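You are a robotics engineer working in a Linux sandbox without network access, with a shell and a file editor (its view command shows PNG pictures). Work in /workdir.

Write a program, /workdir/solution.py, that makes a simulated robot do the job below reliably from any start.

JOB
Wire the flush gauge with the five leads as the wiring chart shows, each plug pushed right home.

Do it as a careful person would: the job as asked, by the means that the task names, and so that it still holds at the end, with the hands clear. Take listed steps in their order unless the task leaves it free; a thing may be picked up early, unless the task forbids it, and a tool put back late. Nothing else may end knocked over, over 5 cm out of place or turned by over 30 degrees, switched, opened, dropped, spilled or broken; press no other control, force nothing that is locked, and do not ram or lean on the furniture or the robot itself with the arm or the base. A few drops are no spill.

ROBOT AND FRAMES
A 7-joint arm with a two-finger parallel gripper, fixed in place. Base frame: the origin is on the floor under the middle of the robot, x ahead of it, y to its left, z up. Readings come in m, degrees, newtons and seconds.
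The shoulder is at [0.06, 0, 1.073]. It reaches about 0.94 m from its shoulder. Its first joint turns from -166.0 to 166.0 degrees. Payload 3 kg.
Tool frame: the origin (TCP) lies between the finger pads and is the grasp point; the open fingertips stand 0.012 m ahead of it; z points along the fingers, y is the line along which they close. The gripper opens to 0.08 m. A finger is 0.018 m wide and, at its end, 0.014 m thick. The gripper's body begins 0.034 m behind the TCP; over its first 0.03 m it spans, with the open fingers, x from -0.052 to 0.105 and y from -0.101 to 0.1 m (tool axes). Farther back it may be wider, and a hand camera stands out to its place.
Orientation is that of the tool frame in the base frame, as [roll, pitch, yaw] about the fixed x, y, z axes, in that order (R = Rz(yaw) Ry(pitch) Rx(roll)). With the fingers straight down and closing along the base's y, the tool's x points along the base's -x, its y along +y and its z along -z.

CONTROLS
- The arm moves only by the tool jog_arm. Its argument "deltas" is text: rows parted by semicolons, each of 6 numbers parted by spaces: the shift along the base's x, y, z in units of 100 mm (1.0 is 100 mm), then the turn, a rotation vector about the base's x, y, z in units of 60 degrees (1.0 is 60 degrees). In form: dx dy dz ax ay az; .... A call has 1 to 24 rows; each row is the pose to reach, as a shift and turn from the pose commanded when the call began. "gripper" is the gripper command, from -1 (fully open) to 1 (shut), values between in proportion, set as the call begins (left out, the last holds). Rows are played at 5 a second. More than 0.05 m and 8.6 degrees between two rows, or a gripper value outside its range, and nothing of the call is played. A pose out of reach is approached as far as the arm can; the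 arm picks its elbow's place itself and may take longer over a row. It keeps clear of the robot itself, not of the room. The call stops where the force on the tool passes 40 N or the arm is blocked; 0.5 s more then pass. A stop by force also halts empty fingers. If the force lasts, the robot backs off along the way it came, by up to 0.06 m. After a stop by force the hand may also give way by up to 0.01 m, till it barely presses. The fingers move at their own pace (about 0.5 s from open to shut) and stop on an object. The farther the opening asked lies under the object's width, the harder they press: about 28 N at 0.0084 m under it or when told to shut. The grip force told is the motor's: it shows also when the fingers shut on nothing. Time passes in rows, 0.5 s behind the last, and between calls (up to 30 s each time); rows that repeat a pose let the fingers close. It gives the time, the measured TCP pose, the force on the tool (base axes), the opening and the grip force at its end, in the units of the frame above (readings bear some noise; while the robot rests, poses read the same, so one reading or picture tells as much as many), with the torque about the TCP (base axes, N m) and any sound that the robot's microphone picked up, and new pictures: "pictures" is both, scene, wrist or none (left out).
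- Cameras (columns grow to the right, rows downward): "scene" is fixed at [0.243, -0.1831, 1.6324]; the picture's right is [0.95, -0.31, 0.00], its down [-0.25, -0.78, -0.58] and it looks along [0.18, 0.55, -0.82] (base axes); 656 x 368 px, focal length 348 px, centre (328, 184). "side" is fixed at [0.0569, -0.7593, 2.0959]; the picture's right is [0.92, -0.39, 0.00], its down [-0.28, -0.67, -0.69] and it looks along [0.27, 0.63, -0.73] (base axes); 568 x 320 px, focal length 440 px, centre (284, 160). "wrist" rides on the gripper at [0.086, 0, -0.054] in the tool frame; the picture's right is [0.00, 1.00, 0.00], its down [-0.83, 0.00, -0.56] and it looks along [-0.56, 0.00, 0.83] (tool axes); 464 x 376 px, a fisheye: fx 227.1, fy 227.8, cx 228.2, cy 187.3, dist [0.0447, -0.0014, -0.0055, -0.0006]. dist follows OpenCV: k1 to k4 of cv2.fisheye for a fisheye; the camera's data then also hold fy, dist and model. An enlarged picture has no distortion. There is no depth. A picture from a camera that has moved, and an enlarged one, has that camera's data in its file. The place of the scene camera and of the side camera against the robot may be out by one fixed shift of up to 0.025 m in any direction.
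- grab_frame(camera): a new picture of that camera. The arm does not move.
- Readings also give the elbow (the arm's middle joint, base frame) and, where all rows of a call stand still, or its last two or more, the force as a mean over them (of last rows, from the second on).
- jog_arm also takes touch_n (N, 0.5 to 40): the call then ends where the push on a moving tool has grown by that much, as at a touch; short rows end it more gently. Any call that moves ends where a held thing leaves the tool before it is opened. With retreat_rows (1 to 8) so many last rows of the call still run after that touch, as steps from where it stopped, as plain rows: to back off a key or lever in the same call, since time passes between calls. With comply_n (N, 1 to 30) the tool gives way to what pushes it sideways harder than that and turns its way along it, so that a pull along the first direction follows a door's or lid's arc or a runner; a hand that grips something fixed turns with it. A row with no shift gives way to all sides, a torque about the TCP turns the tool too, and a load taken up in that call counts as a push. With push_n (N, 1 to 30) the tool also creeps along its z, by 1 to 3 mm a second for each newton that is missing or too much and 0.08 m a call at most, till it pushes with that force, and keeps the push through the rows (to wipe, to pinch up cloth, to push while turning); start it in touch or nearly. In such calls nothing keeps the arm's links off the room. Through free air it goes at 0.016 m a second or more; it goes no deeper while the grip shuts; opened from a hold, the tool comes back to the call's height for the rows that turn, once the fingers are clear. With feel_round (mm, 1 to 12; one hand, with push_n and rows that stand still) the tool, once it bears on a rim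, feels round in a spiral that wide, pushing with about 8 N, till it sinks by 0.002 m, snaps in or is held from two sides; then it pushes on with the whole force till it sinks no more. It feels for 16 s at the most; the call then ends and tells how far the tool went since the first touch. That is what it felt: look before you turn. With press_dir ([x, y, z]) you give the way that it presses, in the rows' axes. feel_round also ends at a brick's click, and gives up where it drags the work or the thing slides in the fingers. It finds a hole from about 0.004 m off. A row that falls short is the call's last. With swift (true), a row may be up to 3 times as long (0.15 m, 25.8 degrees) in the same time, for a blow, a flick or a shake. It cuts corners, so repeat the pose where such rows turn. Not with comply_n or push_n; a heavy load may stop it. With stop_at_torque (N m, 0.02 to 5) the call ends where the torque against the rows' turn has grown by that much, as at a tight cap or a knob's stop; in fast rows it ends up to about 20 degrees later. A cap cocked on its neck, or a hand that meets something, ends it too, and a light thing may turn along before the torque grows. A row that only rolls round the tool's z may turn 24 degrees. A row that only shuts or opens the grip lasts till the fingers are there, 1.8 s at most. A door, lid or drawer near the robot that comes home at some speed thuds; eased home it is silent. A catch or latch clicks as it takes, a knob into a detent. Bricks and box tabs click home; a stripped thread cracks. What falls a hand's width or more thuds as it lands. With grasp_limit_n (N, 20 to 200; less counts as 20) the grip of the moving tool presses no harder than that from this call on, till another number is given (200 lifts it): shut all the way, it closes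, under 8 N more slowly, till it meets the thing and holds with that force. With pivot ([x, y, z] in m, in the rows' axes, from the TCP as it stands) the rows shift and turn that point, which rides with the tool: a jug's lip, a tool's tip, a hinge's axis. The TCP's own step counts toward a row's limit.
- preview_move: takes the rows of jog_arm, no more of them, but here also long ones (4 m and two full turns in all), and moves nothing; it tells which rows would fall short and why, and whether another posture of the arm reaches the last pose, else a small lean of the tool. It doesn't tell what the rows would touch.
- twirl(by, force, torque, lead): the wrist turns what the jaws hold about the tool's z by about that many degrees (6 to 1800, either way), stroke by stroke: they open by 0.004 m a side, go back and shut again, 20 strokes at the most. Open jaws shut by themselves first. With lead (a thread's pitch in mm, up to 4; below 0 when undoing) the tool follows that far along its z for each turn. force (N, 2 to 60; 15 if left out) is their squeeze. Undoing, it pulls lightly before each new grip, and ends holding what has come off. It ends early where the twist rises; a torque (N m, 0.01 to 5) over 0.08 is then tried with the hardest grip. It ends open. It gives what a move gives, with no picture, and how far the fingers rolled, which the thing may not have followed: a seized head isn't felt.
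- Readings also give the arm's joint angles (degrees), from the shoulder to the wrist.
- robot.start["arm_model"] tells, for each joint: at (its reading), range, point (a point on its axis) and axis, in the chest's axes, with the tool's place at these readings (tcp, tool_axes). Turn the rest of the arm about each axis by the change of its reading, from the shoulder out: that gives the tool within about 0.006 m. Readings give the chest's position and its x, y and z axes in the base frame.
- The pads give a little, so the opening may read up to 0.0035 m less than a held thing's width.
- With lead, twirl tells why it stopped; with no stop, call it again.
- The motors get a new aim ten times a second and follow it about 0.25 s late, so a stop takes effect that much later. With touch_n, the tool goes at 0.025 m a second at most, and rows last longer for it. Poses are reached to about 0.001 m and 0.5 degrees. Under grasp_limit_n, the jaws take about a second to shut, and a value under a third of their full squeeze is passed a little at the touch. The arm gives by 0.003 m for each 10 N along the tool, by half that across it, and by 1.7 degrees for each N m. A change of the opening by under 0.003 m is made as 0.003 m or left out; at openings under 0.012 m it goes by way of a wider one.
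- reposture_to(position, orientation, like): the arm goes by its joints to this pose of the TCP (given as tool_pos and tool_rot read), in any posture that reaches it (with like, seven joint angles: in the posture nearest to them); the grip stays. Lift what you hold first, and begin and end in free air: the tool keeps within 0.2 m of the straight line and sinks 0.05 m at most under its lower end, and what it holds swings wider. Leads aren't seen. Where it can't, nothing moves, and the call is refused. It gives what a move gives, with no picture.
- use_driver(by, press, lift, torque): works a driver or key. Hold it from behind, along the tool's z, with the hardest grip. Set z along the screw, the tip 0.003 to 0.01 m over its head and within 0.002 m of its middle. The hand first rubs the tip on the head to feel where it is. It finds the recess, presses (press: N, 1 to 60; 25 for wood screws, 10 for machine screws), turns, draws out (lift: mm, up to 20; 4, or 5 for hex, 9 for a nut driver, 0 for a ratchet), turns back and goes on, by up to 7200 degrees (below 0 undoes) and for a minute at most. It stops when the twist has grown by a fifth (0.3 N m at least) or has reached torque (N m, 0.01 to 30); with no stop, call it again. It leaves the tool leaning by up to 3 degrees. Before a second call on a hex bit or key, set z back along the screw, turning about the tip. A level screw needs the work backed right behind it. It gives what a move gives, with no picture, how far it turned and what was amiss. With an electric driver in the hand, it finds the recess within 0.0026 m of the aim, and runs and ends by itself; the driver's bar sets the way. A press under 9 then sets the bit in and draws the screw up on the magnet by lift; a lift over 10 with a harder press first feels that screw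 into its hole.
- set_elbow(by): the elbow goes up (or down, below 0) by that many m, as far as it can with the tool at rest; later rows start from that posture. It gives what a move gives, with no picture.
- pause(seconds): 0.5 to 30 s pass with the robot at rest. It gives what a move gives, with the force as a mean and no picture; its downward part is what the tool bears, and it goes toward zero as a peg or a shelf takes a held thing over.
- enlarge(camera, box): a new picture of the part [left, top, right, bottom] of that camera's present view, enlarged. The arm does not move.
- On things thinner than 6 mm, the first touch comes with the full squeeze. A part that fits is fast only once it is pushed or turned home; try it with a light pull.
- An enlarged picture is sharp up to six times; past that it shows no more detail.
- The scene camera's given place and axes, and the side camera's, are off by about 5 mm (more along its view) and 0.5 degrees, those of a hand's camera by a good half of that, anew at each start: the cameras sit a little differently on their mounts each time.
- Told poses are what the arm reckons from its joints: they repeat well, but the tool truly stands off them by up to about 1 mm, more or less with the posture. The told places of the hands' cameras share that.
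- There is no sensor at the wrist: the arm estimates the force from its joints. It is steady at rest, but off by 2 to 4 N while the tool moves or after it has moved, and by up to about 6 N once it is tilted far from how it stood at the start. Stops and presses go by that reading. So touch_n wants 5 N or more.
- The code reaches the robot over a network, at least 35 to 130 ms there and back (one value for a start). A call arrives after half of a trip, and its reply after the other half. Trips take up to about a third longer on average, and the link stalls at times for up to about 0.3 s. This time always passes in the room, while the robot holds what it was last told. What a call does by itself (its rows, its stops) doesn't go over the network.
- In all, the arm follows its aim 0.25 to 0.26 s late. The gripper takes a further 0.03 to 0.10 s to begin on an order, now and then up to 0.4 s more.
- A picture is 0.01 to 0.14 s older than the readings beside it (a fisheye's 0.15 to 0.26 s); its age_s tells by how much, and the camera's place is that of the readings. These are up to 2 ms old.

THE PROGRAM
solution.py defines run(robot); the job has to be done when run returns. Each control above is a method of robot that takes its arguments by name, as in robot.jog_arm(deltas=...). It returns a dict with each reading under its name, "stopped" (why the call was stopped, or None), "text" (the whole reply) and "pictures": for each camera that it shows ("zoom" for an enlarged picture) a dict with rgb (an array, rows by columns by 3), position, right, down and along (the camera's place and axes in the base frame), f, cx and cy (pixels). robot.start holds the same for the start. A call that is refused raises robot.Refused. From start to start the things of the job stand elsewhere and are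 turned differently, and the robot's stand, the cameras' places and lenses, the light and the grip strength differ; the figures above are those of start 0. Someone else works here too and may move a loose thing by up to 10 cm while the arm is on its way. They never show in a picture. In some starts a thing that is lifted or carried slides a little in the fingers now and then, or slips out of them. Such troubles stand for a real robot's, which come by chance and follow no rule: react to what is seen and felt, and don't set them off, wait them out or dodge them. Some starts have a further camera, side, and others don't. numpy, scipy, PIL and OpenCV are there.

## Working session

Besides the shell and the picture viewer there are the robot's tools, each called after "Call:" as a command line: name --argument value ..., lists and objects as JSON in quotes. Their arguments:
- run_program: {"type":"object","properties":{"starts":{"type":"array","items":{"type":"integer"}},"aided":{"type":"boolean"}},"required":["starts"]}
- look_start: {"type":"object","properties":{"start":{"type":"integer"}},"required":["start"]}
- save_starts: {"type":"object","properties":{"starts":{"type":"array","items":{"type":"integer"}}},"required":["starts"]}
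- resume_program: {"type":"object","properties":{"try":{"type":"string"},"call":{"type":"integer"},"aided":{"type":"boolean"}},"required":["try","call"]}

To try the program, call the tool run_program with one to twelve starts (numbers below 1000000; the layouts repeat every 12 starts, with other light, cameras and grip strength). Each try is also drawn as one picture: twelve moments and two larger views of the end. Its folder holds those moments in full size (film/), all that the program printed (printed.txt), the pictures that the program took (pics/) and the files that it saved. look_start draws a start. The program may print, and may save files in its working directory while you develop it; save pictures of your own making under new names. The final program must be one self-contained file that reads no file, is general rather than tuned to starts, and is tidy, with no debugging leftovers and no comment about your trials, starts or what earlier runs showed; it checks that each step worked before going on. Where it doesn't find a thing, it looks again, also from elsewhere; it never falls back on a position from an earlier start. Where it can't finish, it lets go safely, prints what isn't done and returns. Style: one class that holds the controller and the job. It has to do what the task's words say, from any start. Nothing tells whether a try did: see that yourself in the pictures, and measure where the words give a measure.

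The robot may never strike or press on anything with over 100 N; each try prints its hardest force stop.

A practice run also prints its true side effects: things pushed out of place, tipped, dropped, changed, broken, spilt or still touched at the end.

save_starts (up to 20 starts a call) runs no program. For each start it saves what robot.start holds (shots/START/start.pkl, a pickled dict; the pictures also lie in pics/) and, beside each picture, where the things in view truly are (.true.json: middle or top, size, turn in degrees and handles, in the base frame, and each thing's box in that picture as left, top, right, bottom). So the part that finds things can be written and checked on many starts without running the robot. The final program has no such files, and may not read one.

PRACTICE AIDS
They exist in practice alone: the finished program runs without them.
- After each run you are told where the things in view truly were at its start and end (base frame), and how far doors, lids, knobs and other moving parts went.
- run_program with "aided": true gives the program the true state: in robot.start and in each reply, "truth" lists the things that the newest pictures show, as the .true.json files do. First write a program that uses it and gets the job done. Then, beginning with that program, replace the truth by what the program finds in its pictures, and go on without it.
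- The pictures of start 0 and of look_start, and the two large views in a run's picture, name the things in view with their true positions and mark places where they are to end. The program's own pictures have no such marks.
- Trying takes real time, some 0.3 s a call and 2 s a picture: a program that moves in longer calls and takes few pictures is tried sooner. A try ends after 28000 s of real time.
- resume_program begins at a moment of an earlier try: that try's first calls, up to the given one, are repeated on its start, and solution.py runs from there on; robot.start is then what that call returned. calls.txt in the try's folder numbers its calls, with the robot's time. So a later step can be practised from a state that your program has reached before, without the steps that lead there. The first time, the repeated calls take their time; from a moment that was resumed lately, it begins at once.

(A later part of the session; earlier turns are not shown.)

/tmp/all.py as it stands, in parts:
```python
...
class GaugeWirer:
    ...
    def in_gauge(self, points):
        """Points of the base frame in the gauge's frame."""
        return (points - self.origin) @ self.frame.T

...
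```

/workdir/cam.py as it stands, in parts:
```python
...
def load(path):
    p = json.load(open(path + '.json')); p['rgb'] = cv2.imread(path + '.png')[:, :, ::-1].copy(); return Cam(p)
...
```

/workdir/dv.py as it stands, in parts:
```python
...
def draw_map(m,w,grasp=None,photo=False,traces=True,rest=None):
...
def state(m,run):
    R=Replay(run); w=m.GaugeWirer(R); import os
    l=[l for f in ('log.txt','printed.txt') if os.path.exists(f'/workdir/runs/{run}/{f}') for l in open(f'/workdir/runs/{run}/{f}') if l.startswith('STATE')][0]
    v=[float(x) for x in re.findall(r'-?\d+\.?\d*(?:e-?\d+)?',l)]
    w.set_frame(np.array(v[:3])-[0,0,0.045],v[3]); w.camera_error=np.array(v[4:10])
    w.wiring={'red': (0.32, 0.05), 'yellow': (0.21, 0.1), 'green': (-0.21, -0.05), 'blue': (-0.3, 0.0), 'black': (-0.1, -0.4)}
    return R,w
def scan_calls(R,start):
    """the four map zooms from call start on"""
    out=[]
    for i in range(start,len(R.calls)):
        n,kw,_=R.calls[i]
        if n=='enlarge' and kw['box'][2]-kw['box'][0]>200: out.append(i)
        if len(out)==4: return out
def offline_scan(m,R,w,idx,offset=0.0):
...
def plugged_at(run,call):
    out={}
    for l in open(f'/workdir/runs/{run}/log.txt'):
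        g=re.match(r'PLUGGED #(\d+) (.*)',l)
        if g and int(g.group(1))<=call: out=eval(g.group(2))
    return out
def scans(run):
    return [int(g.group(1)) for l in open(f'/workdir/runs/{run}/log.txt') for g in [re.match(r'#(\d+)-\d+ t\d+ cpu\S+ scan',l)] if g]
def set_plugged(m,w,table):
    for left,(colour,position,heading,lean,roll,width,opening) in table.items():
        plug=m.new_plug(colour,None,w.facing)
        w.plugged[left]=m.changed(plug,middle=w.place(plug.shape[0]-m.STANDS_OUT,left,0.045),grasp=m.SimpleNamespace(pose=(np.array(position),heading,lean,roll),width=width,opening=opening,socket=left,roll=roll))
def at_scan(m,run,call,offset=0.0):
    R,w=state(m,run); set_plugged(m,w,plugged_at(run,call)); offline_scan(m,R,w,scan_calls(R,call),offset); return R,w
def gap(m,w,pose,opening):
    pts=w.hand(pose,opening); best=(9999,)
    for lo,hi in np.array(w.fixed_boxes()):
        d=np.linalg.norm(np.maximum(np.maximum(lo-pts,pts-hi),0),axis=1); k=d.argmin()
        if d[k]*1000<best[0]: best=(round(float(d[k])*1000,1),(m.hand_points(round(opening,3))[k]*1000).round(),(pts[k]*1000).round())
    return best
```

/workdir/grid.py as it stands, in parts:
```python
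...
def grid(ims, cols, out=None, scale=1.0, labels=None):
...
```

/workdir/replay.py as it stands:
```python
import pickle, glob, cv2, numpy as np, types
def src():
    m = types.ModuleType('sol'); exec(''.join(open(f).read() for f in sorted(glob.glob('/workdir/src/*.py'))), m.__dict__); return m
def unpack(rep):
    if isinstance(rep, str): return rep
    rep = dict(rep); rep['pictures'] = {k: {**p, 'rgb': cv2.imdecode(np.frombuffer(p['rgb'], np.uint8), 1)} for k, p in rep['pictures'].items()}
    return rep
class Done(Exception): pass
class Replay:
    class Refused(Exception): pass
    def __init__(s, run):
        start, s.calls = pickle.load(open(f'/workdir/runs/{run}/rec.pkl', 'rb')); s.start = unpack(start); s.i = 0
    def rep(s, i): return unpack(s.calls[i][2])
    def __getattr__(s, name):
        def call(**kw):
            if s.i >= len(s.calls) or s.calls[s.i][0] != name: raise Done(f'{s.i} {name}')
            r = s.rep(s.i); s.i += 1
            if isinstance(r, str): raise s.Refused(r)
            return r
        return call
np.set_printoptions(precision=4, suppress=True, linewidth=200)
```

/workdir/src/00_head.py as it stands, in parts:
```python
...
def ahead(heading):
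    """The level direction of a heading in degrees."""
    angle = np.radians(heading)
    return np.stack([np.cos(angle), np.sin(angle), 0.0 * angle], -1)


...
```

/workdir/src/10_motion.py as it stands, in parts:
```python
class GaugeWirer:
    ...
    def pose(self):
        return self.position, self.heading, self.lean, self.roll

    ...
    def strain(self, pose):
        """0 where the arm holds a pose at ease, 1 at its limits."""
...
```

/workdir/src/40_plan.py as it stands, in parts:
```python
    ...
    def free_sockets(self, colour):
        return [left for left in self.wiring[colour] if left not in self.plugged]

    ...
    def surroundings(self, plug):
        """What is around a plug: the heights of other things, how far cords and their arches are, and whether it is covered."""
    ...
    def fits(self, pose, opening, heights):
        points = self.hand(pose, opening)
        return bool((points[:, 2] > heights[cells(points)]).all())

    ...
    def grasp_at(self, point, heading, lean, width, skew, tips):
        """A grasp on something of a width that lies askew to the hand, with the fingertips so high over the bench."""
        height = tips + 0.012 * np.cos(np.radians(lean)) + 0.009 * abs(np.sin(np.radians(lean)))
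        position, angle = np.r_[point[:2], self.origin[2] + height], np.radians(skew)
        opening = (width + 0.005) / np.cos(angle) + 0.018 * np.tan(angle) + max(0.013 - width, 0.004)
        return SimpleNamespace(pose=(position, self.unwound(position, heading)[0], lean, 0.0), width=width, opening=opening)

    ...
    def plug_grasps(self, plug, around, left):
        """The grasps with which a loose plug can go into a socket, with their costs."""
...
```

```bash
cd /workdir && python mk_sights.py && sed -i 's/^    t=s\[.truth.\]$/    t=s["truth"]\n    if len(sys.argv)>1 and not k[0].startswith(sys.argv[1]): continue/; /and not odd: continue/d' t_s.py && python t_s.py 025
```

```text
245
    ('025_start1', 225) black | 0.756 68 err [ 0.4 -1.8 -1.4] -90 2 s0.72
    ('025_start1', 353) black | 0.756 68 err [ 0.2 -2.  -1.5] -90 2 s0.73
BAD ('025_start1', 456) black  0.748 96 err [11.4  0.3 -2.1] 179 -6 s0.60
BAD ('025_start1', 492) black | 0.749 101 err [-2.2 -0.9  6.3] -170 -34 s0.65
    ('025_start1', 529) black | 0.75 90 err [ 0.4 -2.2 -1.4] -180 0 s0.67
BAD ('025_start3', 191) yellow  0.748 90 err [-20.    0.7   5.3] -3 -20 s0.61
    ('025_start3', 262) black | 0.75 90 err [ 1.2  0.5 -0.7] -178 0 s0.72
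BAD ('025_start3', 367) black | 0.751 90 err [1.9 0.6 3.1] -178 -17 s0.54
BAD ('025_start3', 426) black | 0.751 90 err [2.  0.9 0.1] -178 -6 s0.62
    ('025_start3', 487) black | 0.75 90 err [ 0.3  0.8 -0.7] -179 0 s0.65
    ('025_start3', 556) black  0.748 86 err [ 0.  -0.2  0.1] -180 -1 s0.79
BAD ('025_start3', 596) black | 0.751 90 err [ 5.9 -0.9 -1.7] -169 0 s0.46
BAD ('025_start3', 616) black | 0.751 90 err [-0.8 -0.5 -1.7] -172 0 s0.45
50 median [ 0.1021  0.1521 -0.7895 -0.3     0.      0.7476] p90 [  1.951    1.857    1.6894 179.7333   2.3625   0.8018] cpu/call 2.13
```

View /workdir/v/a.png

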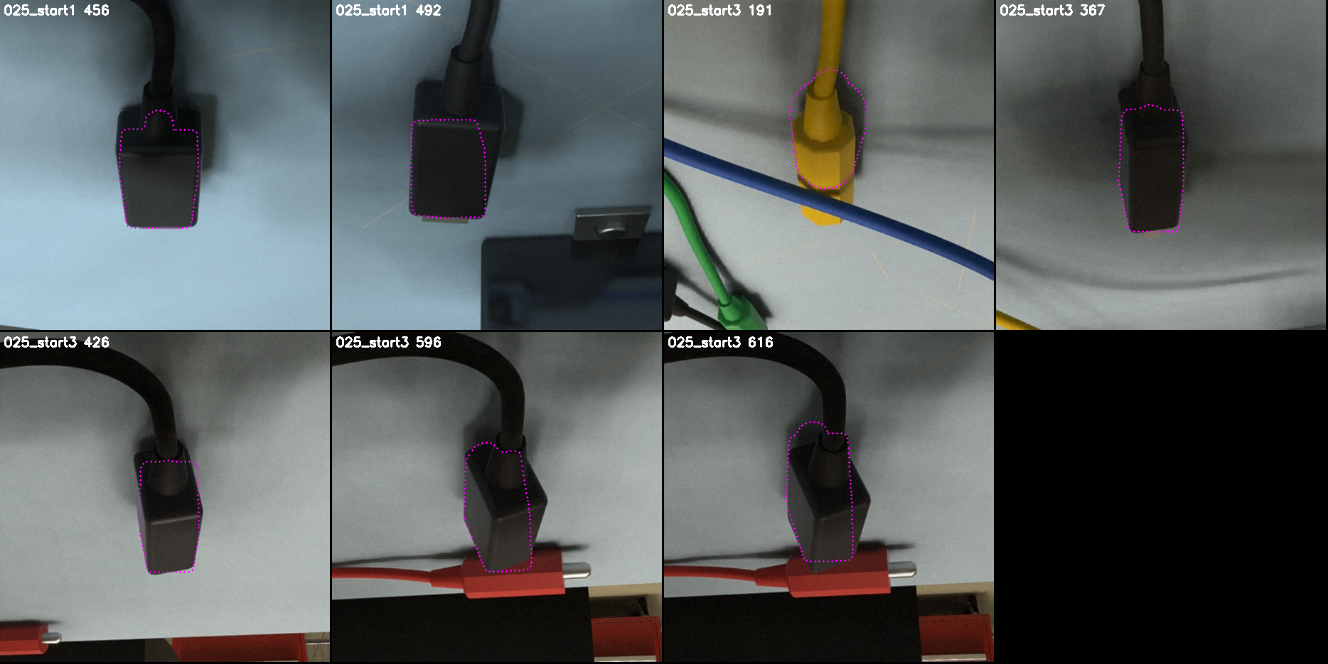

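```bash
cd /workdir && cat > t_m.py <<'EOF'
"""photo maps at the first scan from each RUN:CALL on"""
from dv import *
import sys
m=src(); ims=[]
for a in sys.argv[1:]:
    run,_,calls=a.partition(':')
    for call in calls.split(','):
        call=min(c for c in scans(run) if c>=int(call))
        R,w=state(m,run); set_plugged(m,w,plugged_at(run,call)); w.find_plugs=(lambda *a:[]) if 0 else w.find_plugs
        offline_scan(m,R,w,scan_calls(R,call)); im=draw_map(m,w,photo=True); cv2.putText(im,'%s %d'%(run,call),(5,25),0,0.9,(255,255,255),2); ims.append(im)
grid(ims,2,'v/a.png',0.62)
EOF
python t_m.py 025_start3:60,275,400,465,575 025_start1:435,568 025_start4:130,310 025_start9:272
```

```text
(no output)
```

View /workdir/v/a.png

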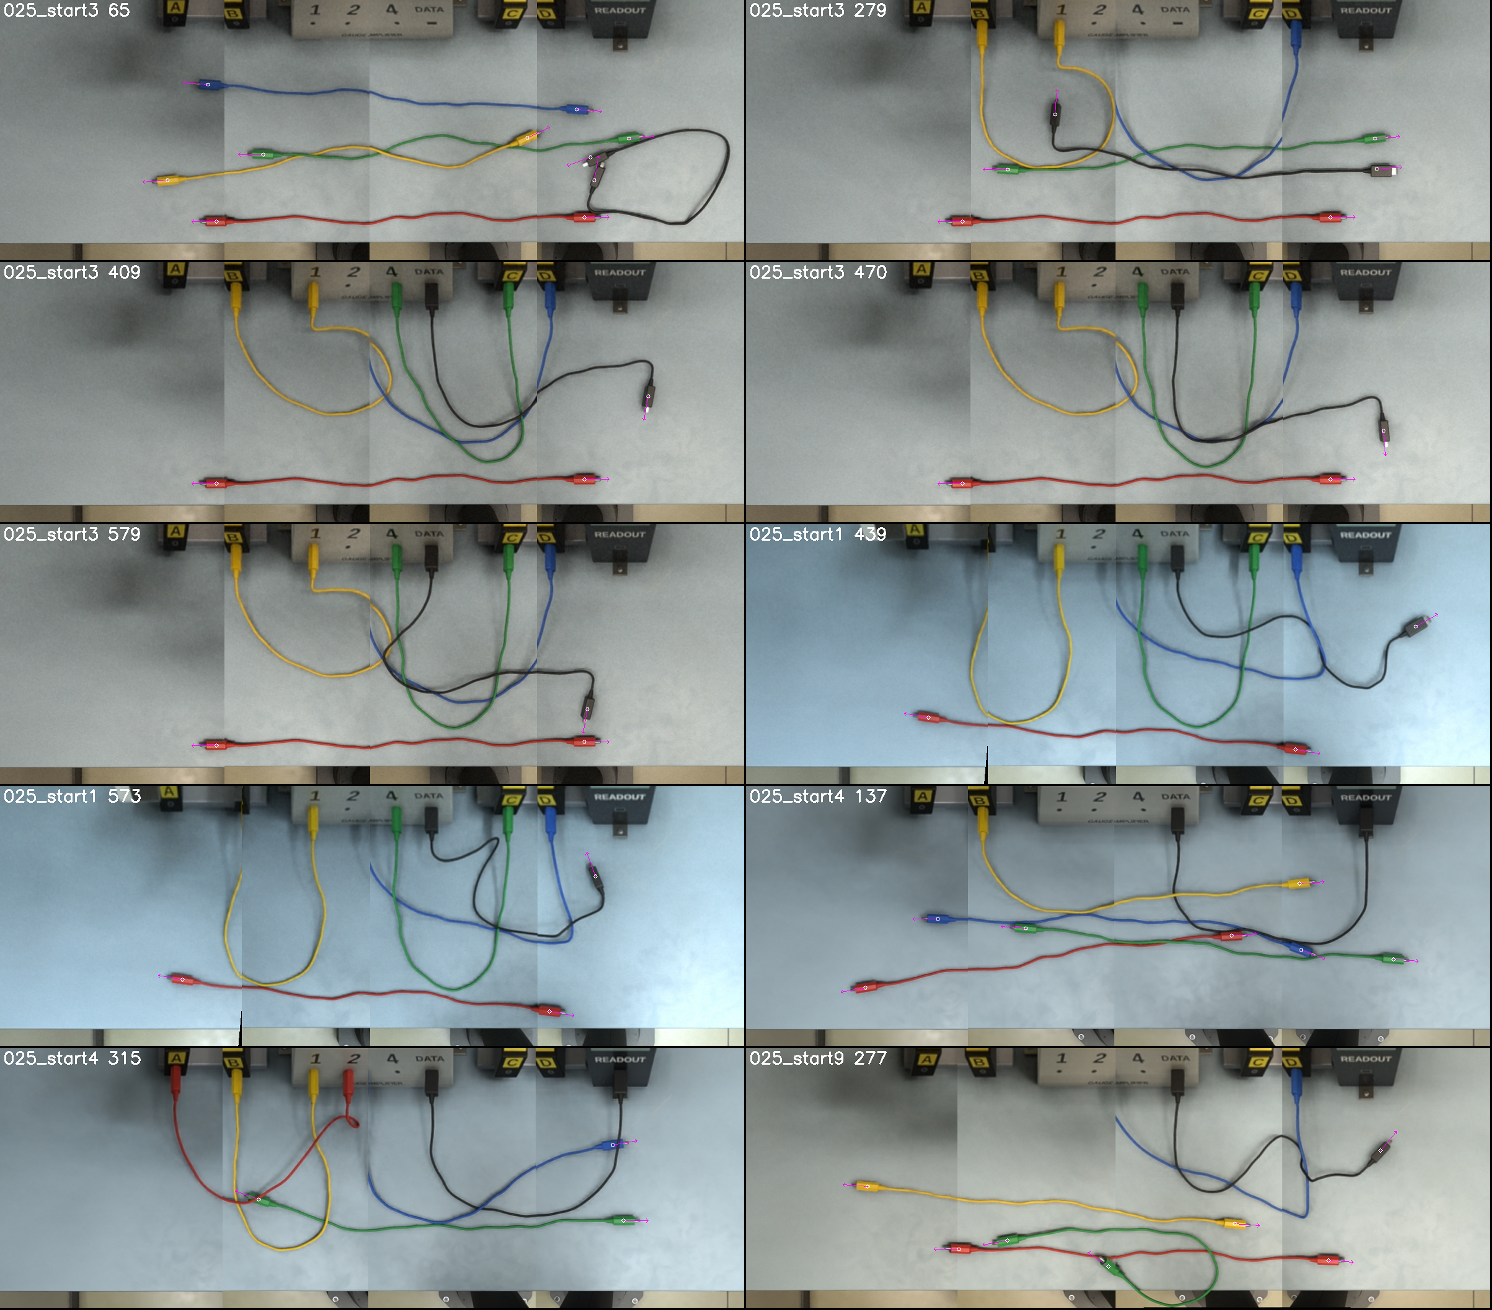

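View /workdir/runs/025_start3/film.png

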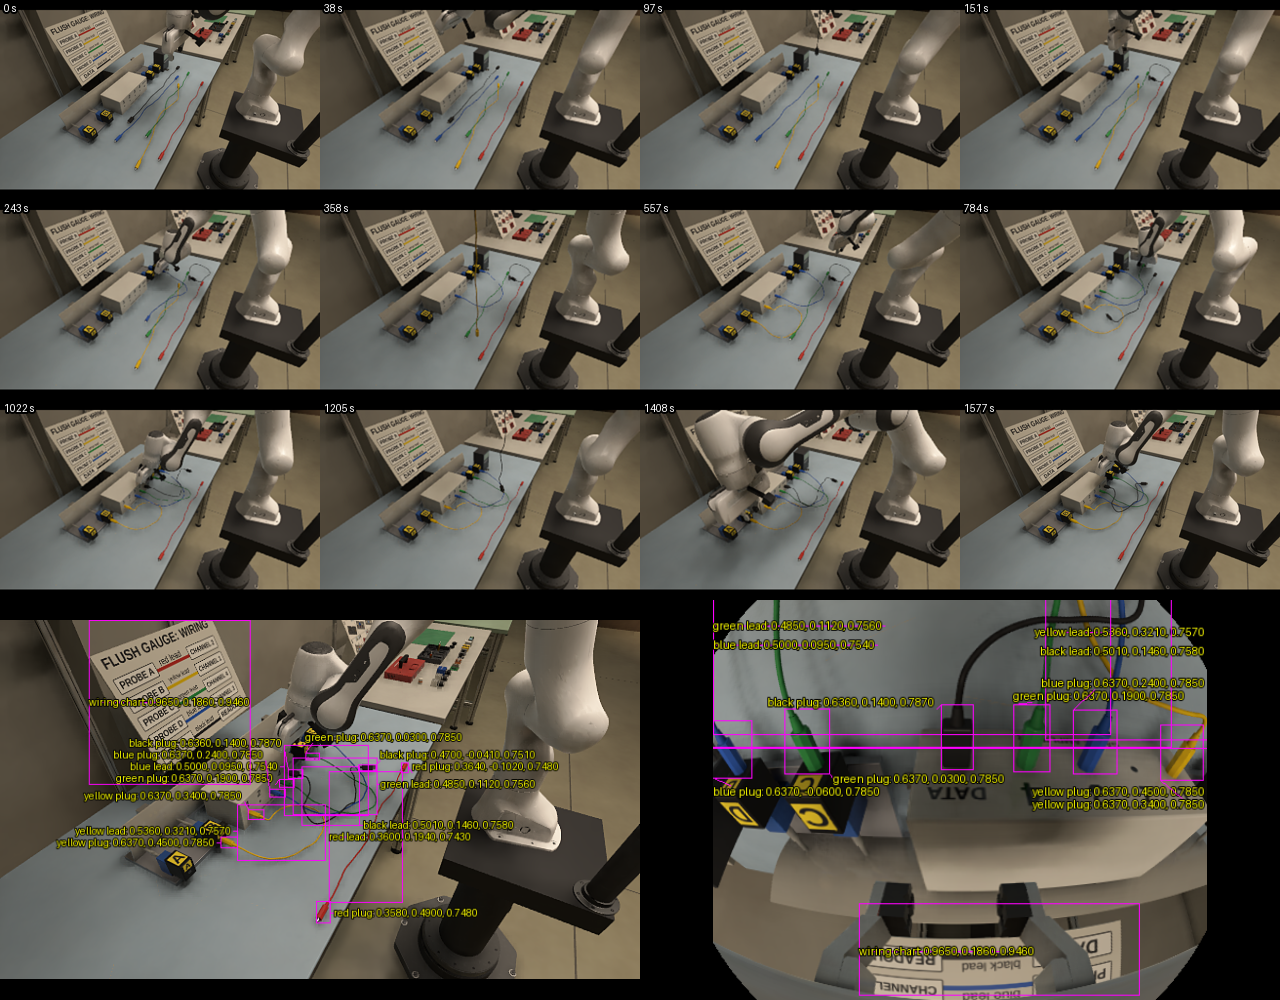

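```bash
cd /workdir && ls shots | tr '\n' ' '; python - <<'EOF'
import json,glob,numpy as np,pickle
F={0:(0.555,0.39),1:(0.605,0.34),2:(0.605,0.34),5:(0.605,0.34),3:(0.655,0.24),4:(0.555,0.29),6:(0.605,0.24),7:(0.555,0.24),9:(0.555,0.24),8:(0.555,0.34),10:(0.555,0.34),11:(0.655,0.29)}
print()
for s in range(12):
    T={}
    for f in glob.glob(f'shots/{s}/**/*.true.json',recursive=True):
        d=json.load(open(f)); d=d if isinstance(d,list) else d.get('things',d)
        for t in d:
            if 'plug' in t['name']: T[t['name'],tuple(np.round(t['centre'],3))]=t
    out=[]
    for c in ('black','blue','green','yellow','red'):
        P=sorted([((t['centre'][0]-F[s][0])*1000,(t['centre'][1]-F[s][1])*1000) for (n,_),t in T.items() if c in n],key=lambda p:-p[1])
        out.append(c[:3]+' '+' '.join('(%4d,%4d)'%p for p in P))
    print('%2d'%s,' | '.join(out))
EOF
grep -n "def fetch" -A28 old/v2/50_job.py | head -80
```

```text
0 1 10 11 2 3 4 5 6 7 8 9 
 0 bla ( -25, 255) (-132,-324) | blu (-107, 148) ( -43,-432) | gre ( -19, 150) (-104,-428) | yel (-234, 330) (-228,-260) | red (-290, 253) (-309,-338)
 1 bla ( -27, 301) ( -70,-289) | blu (-136, 147) ( -78,-441) | gre (-195, 319) (-160,-272) | yel (-301, 364) (-217,-219) | red (-250, 297) (-301,-290)
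 2 bla (-105, 135) ( -24,-449) | blu ( -31, 311) ( -61,-280) | gre (-180, 212) ( -93,-373) | yel (-247, 234) (-245,-357) | red (-286, 434) (-288,-158)
 3 bla ( -62, 137) ( -71,-453) | blu ( -77, 261) (-117,-329) | gre (-189, 174) (-168,-412) | yel (-231, 327) (-164,-248) | red (-297, 250) (-291,-340)
 4 bla ( -41, 355) (-112,-226) | blu (-152, 290) (-159,-301) | gre (-170, 148) (-218,-441) | yel (-157, 426) ( -55,-156) | red (-264, 404) (-171,-179)
 5 bla (-135, 330) (-114,-260) | blu ( -94, 242) ( -49,-340) | gre ( -41, 128) (-163,-435) | yel (-207, 451) (-209,-140) | red (-267, 232) (-245,-358)
 6 bla ( -99, 215) ( -86,-371) | blu ( -32, 325) ( -32,-265) | gre (-180, 248) (-212,-341) | yel (-290, 272) (-266,-308) | red (-191, 417) (-300,-163)
 7 bla ( -81, 264) ( -32,-325) | blu (-117, 166) ( -72,-424) | gre (-170, 271) (-252,-315) | yel (-198, 361) (-112,-223) | red (-302, 344) (-288,-248)
 8 bla ( -17, 218) ( -44,-372) | blu (-143, 185) (-110,-405) | gre (-169, 333) (-188,-258) | yel (-263, 347) (-240,-238) | red (-215, 433) (-296,-147)
 9 bla ( -66, 147) ( -58,-441) | blu (-160, 237) (-155,-354) | gre (-148, 324) ( -32,-252) | yel (-165, 403) (-222,-186) | red (-265, 254) (-282,-337)
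10 bla ( -18, 363) ( -30,-227) | blu ( -31, 289) (-125,-291) | gre ( -75, 143) (-116,-438) | yel (-184, 441) ( -30,-115) | red (-297, 349) (-309,-241)
11 bla ( -37, 153) (-125,-426) | blu (-192, 249) ( -33,-315) | gre (-143, 332) (-204,-256) | yel (-225, 455) (-232,-110) | red (-188, 375) (-279,-205)
```

```bash
cd /workdir && cat t_q.py; python t_q.py 025_start9 84 95; python - <<'EOF'
from dv import *
m=src(); R,w=at_scan(m,'025_start4',137)
print(R.start['arm_model']['range']); print(R.calls[92][2]['text'])
for run,call in (('025_start4',137),('025_start4',315),('025_start1',267),('025_start9',277),('025_start9',554)):
    R,w=at_scan(m,run,call)
    for p in w.loose:
        if len(w.free_sockets(p.colour))==1:
            a=w.surroundings(p); left=w.free_sockets(p.colour)[0]
            print(run,call,p.colour,w.in_gauge(p.middle)*1000,p.heading,[(round(c,1),g.pose[2]) for c,g in w.plug_grasps(p,a,left)][::4])
            for lean in (0.,14.,28.):
                g=w.grasp_at(p.middle-0.003*m.ahead(p.heading),p.heading,lean,2*p.shape[1],0.,0.002); print('   ',lean,round(w.strain(g.pose),2),w.fits(g.pose,g.opening,a.heights),gap(m,w,g.pose,g.opening))
EOF
```

```text
from dv import *; import sys
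m=src(); R,w=state(m,sys.argv[1])
for i in range(int(sys.argv[2]),int(sys.argv[3])):
    n,k,r=R.calls[i]
    if isinstance(r,str): print(i,n,r); continue
    if 'tool_pos' not in r: print(i,n); continue
    w.note(r); print(i,n[:5],'t%.0f'%r['clock'],(w.in_gauge(w.position)*1000).round(1),'h%.0f l%.0f r%.0f'%(w.heading,w.lean,w.roll),'F',r['wrist_force'],'w',r['gripper_width'],[int(q) for q in r['joint angles']],r.get('heard') or '',(r['stopped'] or '')[:45],[l[45:150] for l in r['text'].split('\n') if 'reach' in l][:1] or '')
84 jog_a t179 [-143.3  298.5   14.9] h94 l7 r-0 F [-0.2, 0.5, -0.9] w 0.0138 [51, 43, 4, 107, 2, 23, -41]   
85 jog_a t180 [-143.2  298.7   40.2] h94 l7 r-0 F [-0.7, 0.5, -1.0] w 0.0138 [51, 40, 5, 108, 2, 25, -40]   
86 jog_a t205 [-167.9  286.5  645.2] h94 l14 r0 F [-0.8, 0.5, -1.4] w 0.0138 [46, 16, 12, 52, 4, 100, -34]   
87 jog_a t211 [-192.2  209.   644.8] h-3 l14 r-0 F [-1.4, 1.1, -0.2] w 0.0138 [49, 0, 12, 73, -13, 99, 61]   
88 jog_a t216 [-207.7  156.4  645.3] h-70 l14 r0 F [-0.3, 1.3, -0.5] w 0.0138 [120, 9, -69, 65, -4, 118, 118]   
89 jog_a t218 [-208.7  156.   645.3] h-70 l14 r0 F [-0.9, 0.4, -0.4] w 0.0138 [120, 8, -69, 65, -4, 118, 118]   
90 jog_a t223 [-206.8  144.2  578.4] h-70 l14 r-0 F [-0.7, 0.0, -0.1] w 0.0138 [136, 40, -114, 85, 23, 110, 95]   
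91 jog_a t229 [-209.2  -17.8  469.1] h-70 l14 r0 F [-1.1, 0.8, 0.1] w 0.0138 [161, 50, -137, 128, 17, 90, 83]   
92 jog_a t230 [-208.   -53.9  433.6] h-70 l14 r0 F [0.7, 0.8, 0.3] w 0.0138 [163, 53, -139, 137, 17, 85, 80]   ["n: row 5 (row 5: the arm would meet the robot's body; short by 0.017 m and 0.0 degrees)"]
93 jog_a t231 [-207.4  -54.5  433.2] h-70 l14 r0 F [0.4, 0.7, 0.1] w 0.0138 [163, 53, -139, 137, 17, 85, 80]   ["n: row 3 (row 3: the arm would meet the robot's body; short by 0.024 m and 0.0 degrees)"]
94 jog_a t232 [-207.5  -54.4  431. ] h-70 l14 r0 F [-0.7, 0.7, 0.1] w 0.0138 [163, 53, -139, 138, 17, 85, 80]   ["n: row 2 (row 2: the arm would meet the robot's body; short by 0.008 m and 0.0 degrees)"]
[[-164.0, 164.0], [-99.0, 99.0], [-164.0, 164.0], [6.0, 174.0], [-164.0, 164.0], [-33.0, 179.0], [-209.0, 119.0]]
2.92 times; it has an f, cx and cy of its own
025_start4 137 yellow [ -97.  -292.     7.2] 275.09657271629425 []
    0.0 0.0 False (0.0, array([-21., 102., -54.]), array([   6., -301.,   68.]))
    14.0 0.0 False (0.0, array([-21., 102., -54.]), array([   5., -287.,   74.]))
    28.0 0.0 False (0.7, array([ 21., 102., -75.]), array([  -0., -227.,   73.]))
025_start4 315 blue [ -96.  -388.     7.2] 280.09657271629425 []
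    0.0 0.0 False (0.0, array([-21., 102., -85.]), array([   8., -388.,   99.]))
    14.0 0.0 False (0.0, array([-21., 102., -85.]), array([   4., -367.,  103.]))
    28.0 0.0 False (0.0, array([-21., 102., -54.]), array([   3., -360.,   75.]))
025_start1 267 yellow [-112.  -224.     7.2] 275.09968957681804 []
    0.0 0.1 False (0.0, array([  0.,  68., -34.]), array([ -45., -215.,   48.]))
    14.0 0.1 False (0.0, array([-10.,  68., -34.]), array([ -44., -217.,   51.]))
    28.0 0.1 False (0.0, array([-10.,  68., -34.]), array([ -45., -208.,   52.]))
025_start9 277 black [-105.  -423.     7.2] 320.00883644875563 []
    0.0 0.0 True (19.6, array([ 21., 102., -34.]), array([ -58., -329.,   48.]))
    14.0 0.0 True (16.7, array([ 21., 102., -44.]), array([ -66., -323.,   54.]))
    28.0 1.16 True (17.0, array([ 21., 102., -34.]), array([ -68., -321.,   37.]))
025_start9 554 red [-158.  -297.     7.2] 260.00883644875563 []
    0.0 0.38 False (0.0, array([ 21., 102., -34.]), array([ -53., -291.,   48.]))
    14.0 0.29 False (0.0, array([ 10., 102., -34.]), array([ -54., -294.,   46.]))
    28.0 0.08 False (0.0, array([  0., 102., -34.]), array([ -54., -296.,   47.]))
```

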